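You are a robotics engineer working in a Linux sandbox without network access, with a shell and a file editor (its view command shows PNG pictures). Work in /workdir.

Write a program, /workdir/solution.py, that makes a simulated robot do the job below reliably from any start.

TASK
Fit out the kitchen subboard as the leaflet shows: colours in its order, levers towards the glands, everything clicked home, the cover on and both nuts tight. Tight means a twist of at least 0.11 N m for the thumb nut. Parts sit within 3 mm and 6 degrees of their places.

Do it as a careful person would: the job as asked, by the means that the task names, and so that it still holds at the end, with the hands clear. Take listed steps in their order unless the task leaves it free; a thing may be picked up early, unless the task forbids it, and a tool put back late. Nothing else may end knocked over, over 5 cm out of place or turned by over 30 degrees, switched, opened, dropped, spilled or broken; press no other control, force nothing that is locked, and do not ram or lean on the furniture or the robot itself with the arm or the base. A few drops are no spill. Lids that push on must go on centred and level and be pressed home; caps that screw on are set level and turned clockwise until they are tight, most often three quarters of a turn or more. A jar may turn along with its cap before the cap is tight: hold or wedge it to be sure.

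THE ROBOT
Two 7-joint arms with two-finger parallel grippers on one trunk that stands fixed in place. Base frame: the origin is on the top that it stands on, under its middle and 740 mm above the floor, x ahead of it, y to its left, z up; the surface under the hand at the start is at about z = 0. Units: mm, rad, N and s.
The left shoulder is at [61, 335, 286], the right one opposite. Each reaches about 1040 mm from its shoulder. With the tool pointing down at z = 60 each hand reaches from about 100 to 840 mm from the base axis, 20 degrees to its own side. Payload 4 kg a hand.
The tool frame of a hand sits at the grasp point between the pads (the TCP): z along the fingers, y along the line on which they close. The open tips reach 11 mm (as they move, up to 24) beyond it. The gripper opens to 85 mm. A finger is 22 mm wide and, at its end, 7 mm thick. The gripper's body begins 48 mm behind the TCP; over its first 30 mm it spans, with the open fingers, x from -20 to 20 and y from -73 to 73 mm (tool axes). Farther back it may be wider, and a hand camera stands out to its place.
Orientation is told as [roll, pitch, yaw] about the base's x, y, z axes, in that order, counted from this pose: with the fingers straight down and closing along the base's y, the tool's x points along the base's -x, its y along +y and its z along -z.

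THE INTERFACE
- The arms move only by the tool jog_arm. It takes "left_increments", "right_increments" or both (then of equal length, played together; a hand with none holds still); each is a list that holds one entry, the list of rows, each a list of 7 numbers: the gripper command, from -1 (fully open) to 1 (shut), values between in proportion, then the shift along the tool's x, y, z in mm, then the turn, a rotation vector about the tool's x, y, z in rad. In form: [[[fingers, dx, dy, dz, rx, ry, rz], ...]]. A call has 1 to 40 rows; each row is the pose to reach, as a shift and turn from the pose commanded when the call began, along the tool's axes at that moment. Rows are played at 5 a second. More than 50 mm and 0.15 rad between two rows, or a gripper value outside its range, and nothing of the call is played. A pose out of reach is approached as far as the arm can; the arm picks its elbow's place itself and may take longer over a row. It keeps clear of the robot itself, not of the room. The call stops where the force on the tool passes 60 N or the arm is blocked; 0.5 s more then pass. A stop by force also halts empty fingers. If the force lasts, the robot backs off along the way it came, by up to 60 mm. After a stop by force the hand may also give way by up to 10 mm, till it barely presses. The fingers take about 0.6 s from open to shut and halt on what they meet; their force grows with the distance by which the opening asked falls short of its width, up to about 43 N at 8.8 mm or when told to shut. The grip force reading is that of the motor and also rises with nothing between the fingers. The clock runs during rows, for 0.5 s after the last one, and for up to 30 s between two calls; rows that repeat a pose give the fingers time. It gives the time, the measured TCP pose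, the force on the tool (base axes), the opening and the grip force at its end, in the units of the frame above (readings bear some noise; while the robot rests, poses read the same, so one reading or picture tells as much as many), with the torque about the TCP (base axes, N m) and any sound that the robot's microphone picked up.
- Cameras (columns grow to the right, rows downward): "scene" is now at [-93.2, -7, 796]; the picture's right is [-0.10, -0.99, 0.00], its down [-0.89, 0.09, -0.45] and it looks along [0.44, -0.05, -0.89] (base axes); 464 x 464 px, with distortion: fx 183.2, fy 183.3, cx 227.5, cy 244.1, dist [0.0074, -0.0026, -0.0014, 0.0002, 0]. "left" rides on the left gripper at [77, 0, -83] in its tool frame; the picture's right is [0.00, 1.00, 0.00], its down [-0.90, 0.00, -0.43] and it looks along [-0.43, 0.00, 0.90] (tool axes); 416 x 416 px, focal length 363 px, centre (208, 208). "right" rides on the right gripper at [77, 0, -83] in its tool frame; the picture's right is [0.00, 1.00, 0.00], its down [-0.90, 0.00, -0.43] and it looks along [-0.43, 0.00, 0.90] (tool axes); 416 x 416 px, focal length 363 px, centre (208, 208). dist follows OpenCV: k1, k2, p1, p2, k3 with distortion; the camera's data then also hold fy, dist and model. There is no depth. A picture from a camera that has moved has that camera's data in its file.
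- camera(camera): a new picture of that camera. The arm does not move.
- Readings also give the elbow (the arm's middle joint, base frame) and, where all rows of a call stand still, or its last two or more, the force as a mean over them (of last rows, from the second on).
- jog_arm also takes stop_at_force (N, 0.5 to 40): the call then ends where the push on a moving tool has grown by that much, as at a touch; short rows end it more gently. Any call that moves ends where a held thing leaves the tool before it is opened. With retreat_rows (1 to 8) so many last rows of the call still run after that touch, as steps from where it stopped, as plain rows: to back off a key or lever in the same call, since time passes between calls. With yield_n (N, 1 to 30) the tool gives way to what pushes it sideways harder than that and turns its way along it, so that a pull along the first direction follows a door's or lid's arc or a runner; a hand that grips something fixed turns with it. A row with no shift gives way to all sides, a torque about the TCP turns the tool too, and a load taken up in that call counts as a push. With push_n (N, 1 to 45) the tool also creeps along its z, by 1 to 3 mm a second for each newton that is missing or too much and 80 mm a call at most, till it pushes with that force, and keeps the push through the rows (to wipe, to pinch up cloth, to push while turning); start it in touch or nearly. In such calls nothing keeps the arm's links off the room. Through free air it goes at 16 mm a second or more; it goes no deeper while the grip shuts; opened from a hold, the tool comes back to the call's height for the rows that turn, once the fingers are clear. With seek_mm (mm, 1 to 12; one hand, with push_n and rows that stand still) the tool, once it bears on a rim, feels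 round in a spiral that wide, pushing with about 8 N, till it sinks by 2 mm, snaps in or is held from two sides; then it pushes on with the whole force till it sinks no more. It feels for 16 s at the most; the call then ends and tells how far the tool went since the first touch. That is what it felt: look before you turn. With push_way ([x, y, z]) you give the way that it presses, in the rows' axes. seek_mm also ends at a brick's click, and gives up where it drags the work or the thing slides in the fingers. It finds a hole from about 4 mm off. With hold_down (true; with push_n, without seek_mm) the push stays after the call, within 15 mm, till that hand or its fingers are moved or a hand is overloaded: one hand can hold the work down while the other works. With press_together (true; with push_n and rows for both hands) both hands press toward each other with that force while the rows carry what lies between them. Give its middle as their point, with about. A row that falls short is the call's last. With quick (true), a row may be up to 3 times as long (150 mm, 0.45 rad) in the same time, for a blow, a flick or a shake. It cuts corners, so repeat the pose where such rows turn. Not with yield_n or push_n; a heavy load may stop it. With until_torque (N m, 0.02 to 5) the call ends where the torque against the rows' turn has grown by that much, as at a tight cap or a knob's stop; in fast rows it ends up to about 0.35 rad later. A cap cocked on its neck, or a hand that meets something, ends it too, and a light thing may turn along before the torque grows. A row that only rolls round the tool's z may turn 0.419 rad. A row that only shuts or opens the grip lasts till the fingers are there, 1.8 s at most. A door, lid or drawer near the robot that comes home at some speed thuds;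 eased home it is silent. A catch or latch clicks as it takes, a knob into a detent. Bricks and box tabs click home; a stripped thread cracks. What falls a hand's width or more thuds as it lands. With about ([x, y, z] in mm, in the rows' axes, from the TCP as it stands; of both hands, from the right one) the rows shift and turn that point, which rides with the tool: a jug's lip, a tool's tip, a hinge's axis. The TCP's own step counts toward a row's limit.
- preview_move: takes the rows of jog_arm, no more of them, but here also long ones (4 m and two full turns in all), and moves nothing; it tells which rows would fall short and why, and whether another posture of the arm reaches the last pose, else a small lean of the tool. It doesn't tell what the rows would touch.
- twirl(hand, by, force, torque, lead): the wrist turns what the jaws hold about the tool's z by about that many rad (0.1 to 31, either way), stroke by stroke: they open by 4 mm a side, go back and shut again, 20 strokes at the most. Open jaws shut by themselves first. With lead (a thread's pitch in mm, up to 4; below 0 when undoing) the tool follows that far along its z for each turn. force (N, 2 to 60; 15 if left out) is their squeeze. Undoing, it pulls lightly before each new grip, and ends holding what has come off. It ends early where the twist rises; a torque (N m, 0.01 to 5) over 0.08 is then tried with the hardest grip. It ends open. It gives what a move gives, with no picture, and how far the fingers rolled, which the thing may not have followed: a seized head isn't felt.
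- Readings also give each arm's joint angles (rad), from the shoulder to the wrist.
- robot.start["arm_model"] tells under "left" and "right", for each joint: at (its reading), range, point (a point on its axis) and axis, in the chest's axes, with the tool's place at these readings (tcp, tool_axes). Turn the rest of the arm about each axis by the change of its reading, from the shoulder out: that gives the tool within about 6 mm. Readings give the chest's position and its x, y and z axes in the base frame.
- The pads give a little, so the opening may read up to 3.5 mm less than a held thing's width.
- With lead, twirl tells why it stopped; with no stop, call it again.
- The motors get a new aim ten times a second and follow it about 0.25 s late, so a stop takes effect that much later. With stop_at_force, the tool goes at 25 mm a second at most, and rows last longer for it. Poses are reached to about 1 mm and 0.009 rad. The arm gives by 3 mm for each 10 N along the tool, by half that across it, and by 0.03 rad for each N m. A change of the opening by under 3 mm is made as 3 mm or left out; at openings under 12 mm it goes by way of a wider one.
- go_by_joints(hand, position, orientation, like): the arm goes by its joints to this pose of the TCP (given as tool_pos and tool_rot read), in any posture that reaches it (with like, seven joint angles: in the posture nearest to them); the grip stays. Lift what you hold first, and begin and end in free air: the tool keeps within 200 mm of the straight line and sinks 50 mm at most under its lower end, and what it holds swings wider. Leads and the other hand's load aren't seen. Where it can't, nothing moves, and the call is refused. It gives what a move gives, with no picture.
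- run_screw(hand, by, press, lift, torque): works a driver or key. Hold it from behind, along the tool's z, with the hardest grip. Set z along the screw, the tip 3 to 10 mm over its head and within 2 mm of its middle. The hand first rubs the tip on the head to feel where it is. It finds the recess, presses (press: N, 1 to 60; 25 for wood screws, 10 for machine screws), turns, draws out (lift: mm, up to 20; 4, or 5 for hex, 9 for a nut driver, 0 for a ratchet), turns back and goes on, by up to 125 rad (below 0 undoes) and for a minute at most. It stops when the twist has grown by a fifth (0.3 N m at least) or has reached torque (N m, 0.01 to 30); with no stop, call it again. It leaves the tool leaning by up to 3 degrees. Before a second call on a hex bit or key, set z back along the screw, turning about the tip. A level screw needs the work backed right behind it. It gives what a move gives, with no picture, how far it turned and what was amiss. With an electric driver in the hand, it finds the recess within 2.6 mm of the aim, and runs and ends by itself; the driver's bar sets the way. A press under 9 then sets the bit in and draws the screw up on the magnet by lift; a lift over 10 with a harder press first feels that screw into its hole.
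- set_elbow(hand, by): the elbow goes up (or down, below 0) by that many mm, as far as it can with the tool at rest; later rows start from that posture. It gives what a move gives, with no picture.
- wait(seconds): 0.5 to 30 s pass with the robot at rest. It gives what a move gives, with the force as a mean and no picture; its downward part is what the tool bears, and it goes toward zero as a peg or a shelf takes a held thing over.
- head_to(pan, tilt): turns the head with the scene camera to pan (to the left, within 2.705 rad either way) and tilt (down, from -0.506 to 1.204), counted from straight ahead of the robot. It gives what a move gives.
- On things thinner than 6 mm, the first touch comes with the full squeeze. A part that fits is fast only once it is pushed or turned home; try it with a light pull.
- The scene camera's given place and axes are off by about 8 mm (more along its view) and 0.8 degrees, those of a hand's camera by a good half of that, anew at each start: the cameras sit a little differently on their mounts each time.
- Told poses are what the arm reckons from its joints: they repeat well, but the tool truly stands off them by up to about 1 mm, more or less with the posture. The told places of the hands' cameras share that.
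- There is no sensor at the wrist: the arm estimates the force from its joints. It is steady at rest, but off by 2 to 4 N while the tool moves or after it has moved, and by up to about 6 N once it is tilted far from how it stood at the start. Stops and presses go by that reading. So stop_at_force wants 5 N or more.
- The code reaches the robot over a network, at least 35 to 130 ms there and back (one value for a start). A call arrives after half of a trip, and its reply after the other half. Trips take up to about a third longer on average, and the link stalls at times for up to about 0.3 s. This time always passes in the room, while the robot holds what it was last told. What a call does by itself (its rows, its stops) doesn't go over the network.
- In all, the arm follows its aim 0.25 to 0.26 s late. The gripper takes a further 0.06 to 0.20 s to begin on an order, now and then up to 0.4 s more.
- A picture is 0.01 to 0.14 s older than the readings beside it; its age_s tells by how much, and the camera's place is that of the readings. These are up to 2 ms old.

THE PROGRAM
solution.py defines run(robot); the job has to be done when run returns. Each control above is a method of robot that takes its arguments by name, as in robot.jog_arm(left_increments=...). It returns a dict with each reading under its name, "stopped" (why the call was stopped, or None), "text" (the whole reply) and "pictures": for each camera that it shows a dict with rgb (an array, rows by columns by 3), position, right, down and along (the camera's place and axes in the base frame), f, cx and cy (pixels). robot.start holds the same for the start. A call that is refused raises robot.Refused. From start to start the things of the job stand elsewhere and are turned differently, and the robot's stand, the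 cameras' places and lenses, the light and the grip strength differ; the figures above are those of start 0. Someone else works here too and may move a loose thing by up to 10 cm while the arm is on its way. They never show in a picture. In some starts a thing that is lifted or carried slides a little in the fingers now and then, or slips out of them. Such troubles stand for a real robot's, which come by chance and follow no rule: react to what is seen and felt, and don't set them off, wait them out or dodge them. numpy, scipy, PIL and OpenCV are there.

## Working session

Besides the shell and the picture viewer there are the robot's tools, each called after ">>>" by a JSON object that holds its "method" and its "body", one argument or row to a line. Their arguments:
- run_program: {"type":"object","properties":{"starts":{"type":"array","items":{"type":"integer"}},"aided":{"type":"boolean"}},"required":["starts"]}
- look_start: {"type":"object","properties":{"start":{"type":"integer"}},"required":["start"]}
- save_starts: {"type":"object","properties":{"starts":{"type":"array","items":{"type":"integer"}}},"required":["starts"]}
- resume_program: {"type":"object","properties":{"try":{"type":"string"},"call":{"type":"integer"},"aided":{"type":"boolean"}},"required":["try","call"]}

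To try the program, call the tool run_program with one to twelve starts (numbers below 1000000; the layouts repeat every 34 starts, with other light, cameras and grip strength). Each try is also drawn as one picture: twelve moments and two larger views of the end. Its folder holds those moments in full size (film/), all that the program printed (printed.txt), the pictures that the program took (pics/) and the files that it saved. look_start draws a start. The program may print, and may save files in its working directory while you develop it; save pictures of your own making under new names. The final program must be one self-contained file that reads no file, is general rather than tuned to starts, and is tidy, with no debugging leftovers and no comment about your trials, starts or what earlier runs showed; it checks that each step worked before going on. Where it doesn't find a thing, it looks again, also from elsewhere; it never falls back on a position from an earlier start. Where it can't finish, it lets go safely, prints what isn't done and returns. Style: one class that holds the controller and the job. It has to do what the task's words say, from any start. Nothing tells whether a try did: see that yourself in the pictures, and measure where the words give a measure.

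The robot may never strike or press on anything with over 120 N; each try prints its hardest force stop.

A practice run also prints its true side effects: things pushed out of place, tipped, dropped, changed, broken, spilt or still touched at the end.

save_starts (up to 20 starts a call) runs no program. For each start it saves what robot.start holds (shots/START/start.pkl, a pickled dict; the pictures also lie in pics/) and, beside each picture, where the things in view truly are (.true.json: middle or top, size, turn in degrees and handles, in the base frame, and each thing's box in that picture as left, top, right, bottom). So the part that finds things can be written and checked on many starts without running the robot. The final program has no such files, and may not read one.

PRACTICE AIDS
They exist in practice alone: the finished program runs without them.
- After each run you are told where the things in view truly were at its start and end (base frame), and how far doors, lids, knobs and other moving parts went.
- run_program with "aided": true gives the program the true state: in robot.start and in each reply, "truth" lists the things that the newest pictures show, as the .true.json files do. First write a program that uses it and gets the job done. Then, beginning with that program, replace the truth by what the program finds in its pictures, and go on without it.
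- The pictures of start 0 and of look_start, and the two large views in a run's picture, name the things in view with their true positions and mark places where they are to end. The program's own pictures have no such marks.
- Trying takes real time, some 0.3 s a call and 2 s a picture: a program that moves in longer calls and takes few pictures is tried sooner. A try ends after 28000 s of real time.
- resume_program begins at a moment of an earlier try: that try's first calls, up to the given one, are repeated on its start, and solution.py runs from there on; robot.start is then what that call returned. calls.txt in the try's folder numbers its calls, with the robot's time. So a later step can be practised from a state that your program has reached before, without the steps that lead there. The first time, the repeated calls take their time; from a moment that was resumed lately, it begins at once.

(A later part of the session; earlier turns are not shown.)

>>> {"method": "run_program", "body": {
  "starts": [150,174,179,183,185,187,188,189]
}}

```text
start 150: the program ran to its end; ended at 2018 s after 770 calls; force stops 0; side effects: none; picture: runs/028_start150/film.png
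truly, at the start (base frame, mm): cable gland middle [44.0, 466.0, 10.0], turned -58.0 degrees; cable gland middle [467.0, 308.0, 10.0], turned 101.0 degrees; cable gland middle [223.0, 73.0, 10.0], turned -123.0 degrees; cable gland middle [221.0, 190.0, 10.0], turned 37.0 degrees; board cover middle [367.0, -239.0, 23.0], turned 175.0 degrees; red main switch middle [671.0, 425.0, 18.0], turned 24.0 degrees; black safety module middle [32.0, 628.0, 18.0], turned 80.0 degrees; green breaker middle [450.0, 510.0, 38.0], turned -96.0 degrees; green breaker middle [214.0, 457.0, 38.0], turned -97.0 degrees; blue breaker middle [344.0, 412.0, 38.0], turned -94.0 degrees; blue breaker middle [226.0, 571.0, 38.0], turned -93.0 degrees; blue breaker middle [468.0, 412.0, 38.0], turned -69.0 degrees; orange breaker middle [165.0, 391.0, 38.0], turned -117.0 degrees; yellow breaker middle [330.0, 578.0, 38.0], turned -55.0 degrees; yellow breaker middle [248.0, 518.0, 38.0], turned -92.0 degrees; end bracket middle [179.0, 316.0, 5.0], turned -117.0 degrees
truly, at the end (base frame, mm): cable gland middle [238.0, 137.0, 20.0], turned 90.0 degrees; cable gland middle [239.0, 221.0, 20.0], turned -90.0 degrees; cable gland middle [239.0, 179.0, 20.0], turned -90.0 degrees; board cover middle [327.0, 199.0, 53.0], turned -90.0 degrees; red main switch middle [327.0, 290.0, 45.0], turned -90.0 degrees; black safety module middle [327.0, 254.0, 45.0], turned -90.0 degrees; green breaker middle [327.0, 227.0, 45.0], turned -90.0 degrees; green breaker middle [327.0, 209.0, 45.0], turned -90.0 degrees; blue breaker middle [327.0, 155.0, 45.0], turned -90.0 degrees; blue breaker middle [327.0, 173.0, 45.0], turned -90.0 degrees; blue breaker middle [327.0, 191.0, 45.0], turned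 -90.0 degrees; orange breaker middle [327.0, 137.0, 45.0], turned -90.0 degrees; yellow breaker middle [327.0, 119.0, 45.0], turned -90.0 degrees; yellow breaker middle [327.0, 101.0, 45.0], turned -90.0 degrees; green earth bar middle [389.0, 158.0, 29.0], turned -90.0 degrees; thumb nut middle [263.0, 316.0, 70.0], turned 77.0 degrees
left 0 troubles 4 calls 770 pictures 172 real 2533 cpu 215

start 174: the program ran to its end; ended at 1908 s after 671 calls; force stops 0; side effects: none; picture: runs/028_start174/film.png
truly, at the start (base frame, mm): cable gland middle [393.0, 115.0, 10.0], turned 107.0 degrees; cable gland middle [-21.0, 230.0, 10.0], turned 131.0 degrees; cable gland middle [182.0, -262.0, 10.0], turned 111.0 degrees; cable gland middle [347.0, -308.0, 10.0], turned 143.0 degrees; board cover middle [284.0, -513.0, 23.0], turned -66.0 degrees; red main switch middle [481.0, 301.0, 18.0], turned 166.0 degrees; black safety module middle [484.0, 436.0, 18.0], turned -146.0 degrees; green breaker middle [364.0, 256.0, 38.0], turned -76.0 degrees; green breaker middle [144.0, 204.0, 38.0], turned -104.0 degrees; blue breaker middle [317.0, 155.0, 38.0], turned -80.0 degrees; blue breaker middle [198.0, 331.0, 38.0], turned -99.0 degrees; blue breaker middle [273.0, 208.0, 38.0], turned -88.0 degrees; orange breaker middle [100.0, 135.0, 38.0], turned -99.0 degrees; yellow breaker middle [312.0, 305.0, 38.0], turned -84.0 degrees; yellow breaker middle [201.0, 253.0, 38.0], turned -98.0 degrees; end bracket middle [96.0, 18.0, 5.0], turned 159.0 degrees
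truly, at the end (base frame, mm): cable gland middle [189.0, -113.0, 20.0], turned 90.0 degrees; board cover middle [277.0, -51.0, 53.0], turned 90.0 degrees; red main switch middle [277.0, 40.0, 45.0], turned -90.0 degrees; black safety module middle [277.0, 4.0, 45.0], turned -90.0 degrees; green breaker middle [277.0, -23.0, 45.0], turned -90.0 degrees; green breaker middle [277.0, -41.0, 45.0], turned -90.0 degrees; blue breaker middle [277.0, -77.0, 45.0], turned -90.0 degrees; blue breaker middle [277.0, -95.0, 45.0], turned -90.0 degrees; blue breaker middle [277.0, -59.0, 45.0], turned -90.0 degrees; orange breaker middle [277.0, -113.0, 45.0], turned -90.0 degrees; yellow breaker middle [277.0, -149.0, 45.0], turned -90.0 degrees; yellow breaker middle [277.0, -131.0, 45.0], turned -90.0 degrees; end bracket middle [277.0, -163.0, 24.0], turned -89.0 degrees; thumb nut middle [213.0, 66.0, 70.0], turned 110.0 degrees; thumb nut middle [341.0, -166.0, 70.0], turned 18.0 degrees
left 0 troubles 1 calls 671 pictures 150 real 2432 cpu 200

start 179: the program ran to its end; ended at 1760 s after 662 calls; force stops 0; side effects: none; picture: runs/028_start179/film.png
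truly, at the start (base frame, mm): cable gland middle [191.0, -285.0, 10.0], turned -41.0 degrees; cable gland middle [435.0, -472.0, 10.0], turned -74.0 degrees; board cover middle [259.0, -718.0, 23.0], turned -140.0 degrees; red main switch middle [391.0, 161.0, 18.0], turned 53.0 degrees; black safety module middle [678.0, -11.0, 18.0], turned 87.0 degrees; green breaker middle [391.0, 14.0, 38.0], turned -78.0 degrees; green breaker middle [212.0, -45.0, 38.0], turned -97.0 degrees; blue breaker middle [345.0, -102.0, 38.0], turned -78.0 degrees; blue breaker middle [194.0, 52.0, 38.0], turned -96.0 degrees; blue breaker middle [368.0, -57.0, 38.0], turned -86.0 degrees; orange breaker middle [142.0, -150.0, 38.0], turned -88.0 degrees; yellow breaker middle [432.0, 65.0, 38.0], turned -97.0 degrees; yellow breaker middle [202.0, -3.0, 38.0], turned -92.0 degrees; end bracket middle [447.0, -196.0, 5.0], turned -18.0 degrees; blue neutral bar middle [533.0, -58.0, 7.0], turned -162.0 degrees; green earth bar middle [99.0, 78.0, 7.0], turned 149.0 degrees
truly, at the end (base frame, mm): cable gland middle [239.0, -279.0, 20.0], turned 90.0 degrees; cable gland middle [239.0, -237.0, 20.0], turned -90.0 degrees; cable gland middle [238.0, -321.0, 20.0], turned 90.0 degrees; cable gland middle [239.0, -363.0, 20.0], turned -90.0 degrees; board cover middle [327.0, -301.0, 53.0], turned -90.0 degrees; red main switch middle [327.0, -210.0, 45.0], turned -90.0 degrees; black safety module middle [327.0, -246.0, 45.0], turned -90.0 degrees; green breaker middle [327.0, -273.0, 45.0], turned -90.0 degrees; green breaker middle [327.0, -291.0, 45.0], turned -90.0 degrees; blue breaker middle [327.0, -309.0, 45.0], turned -90.0 degrees; blue breaker middle [327.0, -345.0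, 45.0], turned -90.0 degrees; blue breaker middle [327.0, -327.0, 45.0], turned -90.0 degrees; orange breaker middle [327.0, -363.0, 45.0], turned -90.0 degrees; yellow breaker middle [327.0, -381.0, 45.0], turned -90.0 degrees; yellow breaker middle [327.0, -399.0, 45.0], turned -90.0 degrees; thumb nut middle [391.0, -416.0, 70.0], turned -76.0 degrees
left 0 troubles 2 calls 662 pictures 147 real 2318 cpu 178

start 183: the program ran to its end; ended at 1626 s after 598 calls; force stops 0; side effects: none; picture: runs/028_start183/film.png
truly, at the start (base frame, mm): cable gland middle [200.0, 384.0, 10.0], turned 123.0 degrees; cable gland middle [158.0, 262.0, 10.0], turned -51.0 degrees; cable gland middle [226.0, 126.0, 10.0], turned 87.0 degrees; board cover middle [259.0, -116.0, 23.0], turned -104.0 degrees; red main switch middle [37.0, 556.0, 18.0], turned 156.0 degrees; black safety module middle [101.0, 746.0, 18.0], turned 152.0 degrees; green breaker middle [361.0, 611.0, 38.0], turned -92.0 degrees; green breaker middle [191.0, 558.0, 38.0], turned -80.0 degrees; blue breaker middle [337.0, 477.0, 38.0], turned -77.0 degrees; blue breaker middle [296.0, 552.0, 38.0], turned -79.0 degrees; orange breaker middle [217.0, 493.0, 38.0], turned -83.0 degrees; yellow breaker middle [420.0, 538.0, 38.0], turned -69.0 degrees; end bracket middle [437.0, 773.0, 5.0], turned 56.0 degrees; blue neutral bar middle [495.0, 609.0, 7.0], turned -155.0 degrees; green earth bar middle [553.0, 713.0, 7.0], turned 58.0 degrees; thumb nut middle [470.0, 213.0, 8.0], turned 1.0 degrees
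truly, at the end (base frame, mm): board cover middle [327.0, 301.0, 53.0], turned -90.0 degrees; red main switch middle [327.0, 390.0, 45.0], turned -90.0 degrees; black safety module middle [327.0, 354.0, 45.0], turned -90.0 degrees; green breaker middle [327.0, 327.0, 45.0], turned -90.0 degrees; green breaker middle [327.0, 309.0, 45.0], turned -90.0 degrees; blue breaker middle [327.0, 255.0, 45.0], turned -90.0 degrees; blue breaker middle [327.0, 291.0, 45.0], turned -90.0 degrees; blue breaker middle [327.0, 273.0, 45.0], turned -90.0 degrees; orange breaker middle [327.0, 237.0, 45.0], turned -90.0 degrees; yellow breaker middle [327.0, 219.0, 45.0], turned -90.0 degrees; yellow breaker middle [327.0, 201.0, 45.0], turned -89.0 degrees; thumb nut middle [263.0, 416.0, 70.0], turned 170.0 degrees; thumb nut middle [391.0, 184.0, 70.0], turned -164.0 degrees
left 0 troubles 1 calls 598 pictures 138 real 2165 cpu 176

start 185: the program ran to its end; ended at 2103 s after 785 calls; force stops 0; side effects: none; picture: runs/028_start185/film.png
truly, at the start (base frame, mm): cable gland middle [173.0, -56.0, 10.0], turned 120.0 degrees; cable gland middle [116.0, -134.0, 10.0], turned -167.0 degrees; cable gland middle [125.0, -260.0, 10.0], turned -13.0 degrees; cable gland middle [175.0, -184.0, 10.0], turned 98.0 degrees; board cover middle [329.0, -470.0, 23.0], turned 79.0 degrees; red main switch middle [544.0, 288.0, 18.0], turned 84.0 degrees; black safety module middle [350.0, 356.0, 18.0], turned 74.0 degrees; green breaker middle [355.0, 221.0, 38.0], turned -87.0 degrees; green breaker middle [201.0, 167.0, 38.0], turned -91.0 degrees; blue breaker middle [372.0, 100.0, 38.0], turned -72.0 degrees; blue breaker middle [129.0, 240.0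, 38.0], turned -72.0 degrees; blue breaker middle [448.0, 170.0, 38.0], turned -90.0 degrees; orange breaker middle [144.0, 58.0, 38.0], turned -111.0 degrees; yellow breaker middle [394.0, 272.0, 38.0], turned -94.0 degrees; yellow breaker middle [254.0, 217.0, 38.0], turned -112.0 degrees; end bracket middle [502.0, -131.0, 5.0], turned 7.0 degrees
truly, at the end (base frame, mm): cable gland middle [239.0, -121.0, 20.0], turned 90.0 degrees; cable gland middle [239.0, -163.0, 20.0], turned -90.0 degrees; board cover middle [327.0, -99.0, 53.0], turned 90.0 degrees; red main switch middle [327.0, -10.0, 45.0], turned -90.0 degrees; black safety module middle [327.0, -46.0, 45.0], turned -90.0 degrees; green breaker middle [327.0, -73.0, 45.0], turned -90.0 degrees; green breaker middle [327.0, -91.0, 45.0], turned -90.0 degrees; blue breaker middle [327.0, -145.0, 45.0], turned -90.0 degrees; blue breaker middle [327.0, -127.0, 45.0], turned -90.0 degrees; blue breaker middle [327.0, -109.0, 45.0], turned -90.0 degrees; orange breaker middle [327.0, -163.0, 45.0], turned -90.0 degrees; yellow breaker middle [327.0, -181.0, 45.0], turned -90.0 degrees; yellow breaker middle [327.0, -199.0, 45.0], turned -90.0 degrees; thumb nut middle [391.0, -216.0, 70.0], turned -178.0 degrees; thumb nut middle [263.0, 16.0, 70.0], turned -86.0 degrees
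left 0 troubles 4 calls 785 pictures 174 real 2743 cpu 298

start 187: the program ran to its end; ended at 1868 s after 710 calls; force stops 0; side effects: none; picture: runs/028_start187/film.png
truly, at the start (base frame, mm): cable gland middle [378.0, 554.0, 10.0], turned 41.0 degrees; cable gland middle [273.0, 323.0, 10.0], turned -101.0 degrees; cable gland middle [158.0, 236.0, 10.0], turned -38.0 degrees; cable gland middle [168.0, 369.0, 10.0], turned 11.0 degrees; board cover middle [270.0, -181.0, 23.0], turned 121.0 degrees; red main switch middle [778.0, 580.0, 18.0], turned 3.0 degrees; black safety module middle [580.0, 622.0, 18.0], turned -162.0 degrees; green breaker middle [642.0, 361.0, 38.0], turned -138.0 degrees; green breaker middle [351.0, 474.0, 38.0], turned -168.0 degrees; blue breaker middle [553.0, 295.0, 38.0], turned -122.0 degrees; blue breaker middle [525.0, 541.0, 38.0], turned -121.0 degrees; blue breaker middle [512.0, 399.0, 38.0], turned -122.0 degrees; orange breaker middle [418.0, 400.0, 38.0], turned -109.0 degrees; yellow breaker middle [602.0, 462.0, 38.0], turned -138.0 degrees; yellow breaker middle [539.0, 454.0, 38.0], turned -138.0 degrees; end bracket middle [590.0, 335.0, 5.0], turned -127.0 degrees
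truly, at the end (base frame, mm): board cover middle [372.0, 192.0, 53.0], turned -135.0 degrees; red main switch middle [436.0, 257.0, 45.0], turned -135.0 degrees; black safety module middle [411.0, 231.0, 45.0], turned -135.0 degrees; green breaker middle [392.0, 212.0, 45.0], turned -135.0 degrees; green breaker middle [379.0, 199.0, 45.0], turned -135.0 degrees; blue breaker middle [354.0, 174.0, 45.0], turned -135.0 degrees; blue breaker middle [366.0, 187.0, 45.0], turned -135.0 degrees; blue breaker middle [341.0, 161.0, 45.0], turned -135.0 degrees; orange breaker middle [328.0, 148.0, 45.0], turned -135.0 degrees; yellow breaker middle [315.0, 136.0, 45.0], turned -135.0 degrees; yellow breaker middle [303.0, 123.0, 45.0], turned -135.0 degrees; thumb nut middle [409.0, 320.0, 70.0], turned 10.0 degrees; thumb nut middle [336.0, 66.0, 70.0], turned -25.0 degrees
left 0 troubles 1 calls 710 pictures 160 real 2505 cpu 221

start 188: the program ran to its end; ended at 1835 s after 674 calls; force stops 0; side effects: none; picture: runs/028_start188/film.png
truly, at the start (base frame, mm): cable gland middle [89.0, -82.0, 10.0], turned -74.0 degrees; cable gland middle [210.0, 68.0, 10.0], turned -177.0 degrees; cable gland middle [164.0, -154.0, 10.0], turned 79.0 degrees; cable gland middle [435.0, -117.0, 10.0], turned 163.0 degrees; board cover middle [314.0, -485.0, 23.0], turned -73.0 degrees; red main switch middle [592.0, 262.0, 18.0], turned -125.0 degrees; black safety module middle [51.0, 169.0, 18.0], turned 151.0 degrees; green breaker middle [357.0, 210.0, 38.0], turned -89.0 degrees; green breaker middle [180.0, 147.0, 38.0], turned -98.0 degrees; blue breaker middle [441.0, 103.0, 38.0], turned -62.0 degrees; blue breaker middle [199.0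, 251.0, 38.0], turned -94.0 degrees; blue breaker middle [291.0, 139.0, 38.0], turned -93.0 degrees; orange breaker middle [141.0, 16.0, 38.0], turned -69.0 degrees; yellow breaker middle [286.0, 300.0, 38.0], turned -80.0 degrees; yellow breaker middle [254.0, 204.0, 38.0], turned -95.0 degrees; end bracket middle [469.0, 192.0, 5.0], turned -9.0 degrees
truly, at the end (base frame, mm): cable gland middle [239.0, -121.0, 20.0], turned -90.0 degrees; cable gland middle [239.0, -79.0, 20.0], turned 90.0 degrees; cable gland middle [239.0, -163.0, 20.0], turned 90.0 degrees; board cover middle [328.0, -99.0, 53.0], turned -90.0 degrees; red main switch middle [327.0, -10.0, 45.0], turned -90.0 degrees; black safety module middle [327.0, -46.0, 45.0], turned -90.0 degrees; green breaker middle [327.0, -73.0, 45.0], turned -90.0 degrees; green breaker middle [327.0, -91.0, 45.0], turned -90.0 degrees; blue breaker middle [327.0, -109.0, 45.0], turned -90.0 degrees; blue breaker middle [327.0, -145.0, 45.0], turned -90.0 degrees; blue breaker middle [327.0, -127.0, 45.0], turned -90.0 degrees; orange breaker middle [327.0, -163.0, 45.0], turned -90.0 degrees; yellow breaker middle [327.0, -199.0, 45.0], turned -90.0 degrees; yellow breaker middle [327.0, -181.0, 45.0], turned -90.0 degrees; thumb nut middle [391.0, -216.0, 70.0], turned -140.0 degrees; thumb nut middle [263.0, 16.0, 70.0], turned -60.0 degrees
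left 0 troubles 1 calls 674 pictures 151 real 2392 cpu 184

start 189: the program ran to its end; ended at 1909 s after 689 calls; force stops 0; side effects: none; picture: runs/028_start189/film.png
truly, at the start (base frame, mm): cable gland middle [296.0, -89.0, 10.0], turned -30.0 degrees; cable gland middle [224.0, -183.0, 10.0], turned -60.0 degrees; cable gland middle [199.0, 41.0, 10.0], turned -94.0 degrees; cable gland middle [184.0, 115.0, 10.0], turned 109.0 degrees; board cover middle [409.0, -305.0, 23.0], turned 52.0 degrees; red main switch middle [465.0, 624.0, 18.0], turned 23.0 degrees; black safety module middle [120.0, 602.0, 18.0], turned 112.0 degrees; green breaker middle [361.0, 412.0, 38.0], turned -86.0 degrees; green breaker middle [175.0, 354.0, 38.0], turned -96.0 degrees; blue breaker middle [373.0, 306.0, 38.0], turned -85.0 degrees; blue breaker middle [249.0, 492.0, 38.0], turned -94.0 degrees; blue breaker middle [391.0, 367.0, 38.0], turned -79.0 degrees; orange breaker middle [115.0, 187.0, 38.0], turned -54.0 degrees; yellow breaker middle [352.0, 459.0, 38.0], turned -83.0 degrees; yellow breaker middle [165.0, 402.0, 38.0], turned -107.0 degrees; end bracket middle [278.0, 303.0, 5.0], turned 64.0 degrees
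truly, at the end (base frame, mm): board cover middle [328.0, 99.0, 53.0], turned -90.0 degrees; red main switch middle [327.0, 190.0, 45.0], turned -90.0 degrees; black safety module middle [327.0, 154.0, 45.0], turned -90.0 degrees; green breaker middle [327.0, 127.0, 45.0], turned -91.0 degrees; green breaker middle [327.0, 109.0, 45.0], turned -91.0 degrees; blue breaker middle [327.0, 73.0, 45.0], turned -90.0 degrees; blue breaker middle [327.0, 55.0, 45.0], turned -90.0 degrees; blue breaker middle [327.0, 91.0, 45.0], turned -90.0 degrees; orange breaker middle [327.0, 37.0, 45.0], turned -90.0 degrees; yellow breaker middle [327.0, 19.0, 45.0], turned -90.0 degrees; yellow breaker middle [327.0, 1.0, 45.0], turned -90.0 degrees; thumb nut middle [263.0, 216.0, 70.0], turned 58.0 degrees; thumb nut middle [391.0, -16.0, 70.0], turned 176.0 degrees
left 0 troubles 0 calls 689 pictures 153 real 2454 cpu 197
```

```bash
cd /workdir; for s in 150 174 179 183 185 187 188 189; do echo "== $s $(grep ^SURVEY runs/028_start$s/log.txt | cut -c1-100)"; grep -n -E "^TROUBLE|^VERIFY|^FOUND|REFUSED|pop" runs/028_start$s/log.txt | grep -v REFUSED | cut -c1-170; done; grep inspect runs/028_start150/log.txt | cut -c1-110
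```

```text
== 150 SURVEY 211.1 pictures 27 cpu 82 enc [327.4, 200.2, -1.3] missing []
151:TROUBLE the fingers missed the blue bar
163:FOUND 3 views ['blue bar@[332.8, -49.4, 10.6] yaw116 up[0.0, 0.0, 1.0] s0.65'] missing []
720:TROUBLE the blue breaker slipped out
726:FOUND 1 views ['blue breaker@[360.2, 383.7, 8.8] yaw-110 up[-1.0, 0.0, 0.0] s0.43'] missing []
800:TROUBLE the blue breaker slipped out
807:FOUND 1 views ['blue breaker@[432.0, 463.8, 38.0] yaw88 up[0.0, 0.0, 1.0] s0.42'] missing []
964:TROUBLE the end bracket wasn't where it had been
1043:VERIFY 687 end bracket True 1
== 174 SURVEY 211.4 pictures 24 cpu 77 enc [276.8, -49.8, -0.1] missing []
363:TROUBLE the gland couldn't be taken as planned
== 179 SURVEY 155.6 pictures 20 cpu 69 enc [327.0, -299.8, -0.3] missing []
313:TROUBLE the gland couldn't be taken as planned
939:TROUBLE the thumb nut couldn't be taken as planned
== 183 SURVEY 188.3 pictures 24 cpu 97 enc [326.7, 300.1, -0.7] missing []
269:TROUBLE the gland couldn't be taken as planned
== 185 SURVEY 183.7 pictures 23 cpu 84 enc [327.1, -100.4, 0.1] missing []
184:TROUBLE the fingers missed the green bar
191:FOUND 1 views ['green bar@[397.7, 404.9, 7.0] yaw6 up[-0.0, 1.0, -0.0] s0.56'] missing []
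611:TROUBLE the blue breaker slipped out
638:FOUND 9 views ['blue breaker@[358.1, 71.9, 22.7] yaw-86 up[-1.0, -0.0, 0.0] s0.45 STRAY'] missing []
659:FOUND 1 views ['blue breaker@[587.1, 200.0, 38.0] yaw1 up[-0.0, -0.0, 1.0] s0.66'] missing []
714:TROUBLE the blue breaker slipped out
721:FOUND 1 views ['blue breaker@[460.6, -68.7, 8.8] yaw165 up[-1.0, 0.0, -0.0] s0.67'] missing []
795:TROUBLE the blue breaker slipped out
802:FOUND 1 views ['blue breaker@[375.9, 108.5, 8.7] yaw-49 up[-1.0, -0.0, 0.0] s0.71'] missing []
== 187 SURVEY 220.4 pictures 28 cpu 104 enc [372.5, 192.8, 0.2] missing []
130:TROUBLE the blue bar couldn't be taken as planned
136:FOUND 1 views ['gland@[168.5, 368.6, 10.0] yaw12 up[0.0, -0.0, 1.0] s0.71'] missing []
951:VERIFY 629 end bracket True 1
== 188 SURVEY 193.6 pictures 24 cpu 82 enc [326.9, -99.9, -0.0] missing []
191:TROUBLE the fingers missed the green bar
198:FOUND 1 views ['green bar@[463.4, -426.2, 10.5] yaw58 up[0.0, 0.0, 1.0] s0.64'] missing []
== 189 SURVEY 189.5 pictures 22 cpu 82 enc [327.2, 100.2, -0.1] missing []
  inspect orange breaker@[166.2, 391.9, 37.8] yaw-117 up[-0.0, -0.0, 1.0] s0.36
  inspect green breaker@[449.4, 509.7, 38.2] yaw-96 up[0.0, 0.0, 1.0] s0.40
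  inspect blue bar@[365.8, 727.9, 7.0] yaw-2 up[-0.0, 1.0, -0.0] s0.33
  inspect blue bar@[332.6, -49.2, 10.6] yaw117 up[0.0, 0.0, 1.0] s0.39
```

```bash
cd /workdir; ls; ls dev dev/src; wc -l dev/src/*.py; cat dev/src/*.py | awk 'length>120' | wc -l; python3 dev/unused.py; df -h /workdir | tail -1; ls runs
```

```text
build.sh
dev
pics
runs
shots
solution.py
start0
dev:
at.sh
ba.py
base.py
cal.pk
crop.py
data.py
drops.py
e1.py
e2.py
e3.py
e4.py
ed.py
enc.pk
held_cases.pk
keep
layout1.pk
layout10.pk
layout12.pk
layout13.pk
layout15.pk
layout17.pk
layout18.pk
layout2.pk
layout5.pk
layout6.pk
layout8.pk
layout9.pk
m_enc.py
m_parts.py
m_small.py
meas.py
mk_held.py
mont.py
ms.sh
old
pfit.py
plan_all.sh
src
src_bak1
src_bak2
src_bak3
src_bak4
src_bak5
sum.sh
t_a.py
t_all.py
t_cal.py
t_click.py
t_cloud.py
t_col.py
t_col2.py
t_crop.py
t_det.py
t_e.py
t_f.py
t_false.py
t_fingers.py
t_fingers.sh
t_flat.py
t_flip.py
t_free.py
t_g.py
t_gland.py
t_glimpse.py
t_held.py
t_leaf.py
t_level.py
t_looks.py
t_map.py
t_meas.py
t_meas2.py
t_nut.py
t_nut2.py
t_nut3.py
t_one.py
t_parts.py
t_plan.py
t_press.py
t_replay.py
t_route.py
t_show.py
t_slides.py
t_smap.py
t_stray.py
t_stray2.py
t_tone.py
t_touch.py
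t_ver.py
t_why.py
t_x.py
tail.py
unused.py

dev/src:
00_head.py
10_shapes.py
20_robot.py
30_vision.py
35_edges.py
40_parts.py
42_strays.py
45_grasps.py
50_job.py
   207 dev/src/00_head.py
   129 dev/src/10_shapes.py
   105 dev/src/20_robot.py
   107 dev/src/30_vision.py
   235 dev/src/35_edges.py
   296 dev/src/40_parts.py
   124 dev/src/42_strays.py
   147 dev/src/45_grasps.py
   977 dev/src/50_job.py
  2327 total
0
unused global run
unused method __init__
2327 lines
/dev/vda        252G   61G   21G  75% /
002_start1
003_start0
004_start0
005_start0
006_start0
007_start0
008_start0
009_start0
010_start0
011_start0
012_start0
012_start1
012_start3
012_start5
013_start1
013_start10
013_start12
013_start13
013_start15
013_start17
013_start18
013_start2
013_start5
013_start6
013_start8
013_start9
014_start0
014_start1
014_start2
014_start3
014_start4
014_start5
015_start0
015_start1
015_start2
015_start3
015_start4
015_start5
016_start2
016_start3
016_start7
016_start9
017_start0
017_start1
017_start10
017_start14
017_start16
017_start17
017_start4
017_start5
017_start6
017_start8
018_start12
018_start17
018_start2
018_start6
018_start7
018_start8
019_start10
019_start11
019_start13
019_start14
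019_start15
019_start18
019_start40
019_start42
020_start34
020_start35
020_start37
020_start38
020_start39
020_start43
020_start50
020_start53
021_start40
022_start68
022_start69
022_start71
022_start72
022_start73
022_start77
022_start84
022_start87
023_start104
023_start108
023_start109
023_start110
023_start112
023_start113
023_start114
023_start115
024_start115
025_start36
025_start41
025_start46
025_start51
026_start136
026_start137
026_start139
026_start141
026_start143
026_start147
026_start150
026_start152
027_start141
028_start150
028_start174
028_start179
028_start183
028_start185
028_start187
028_start188
028_start189
```

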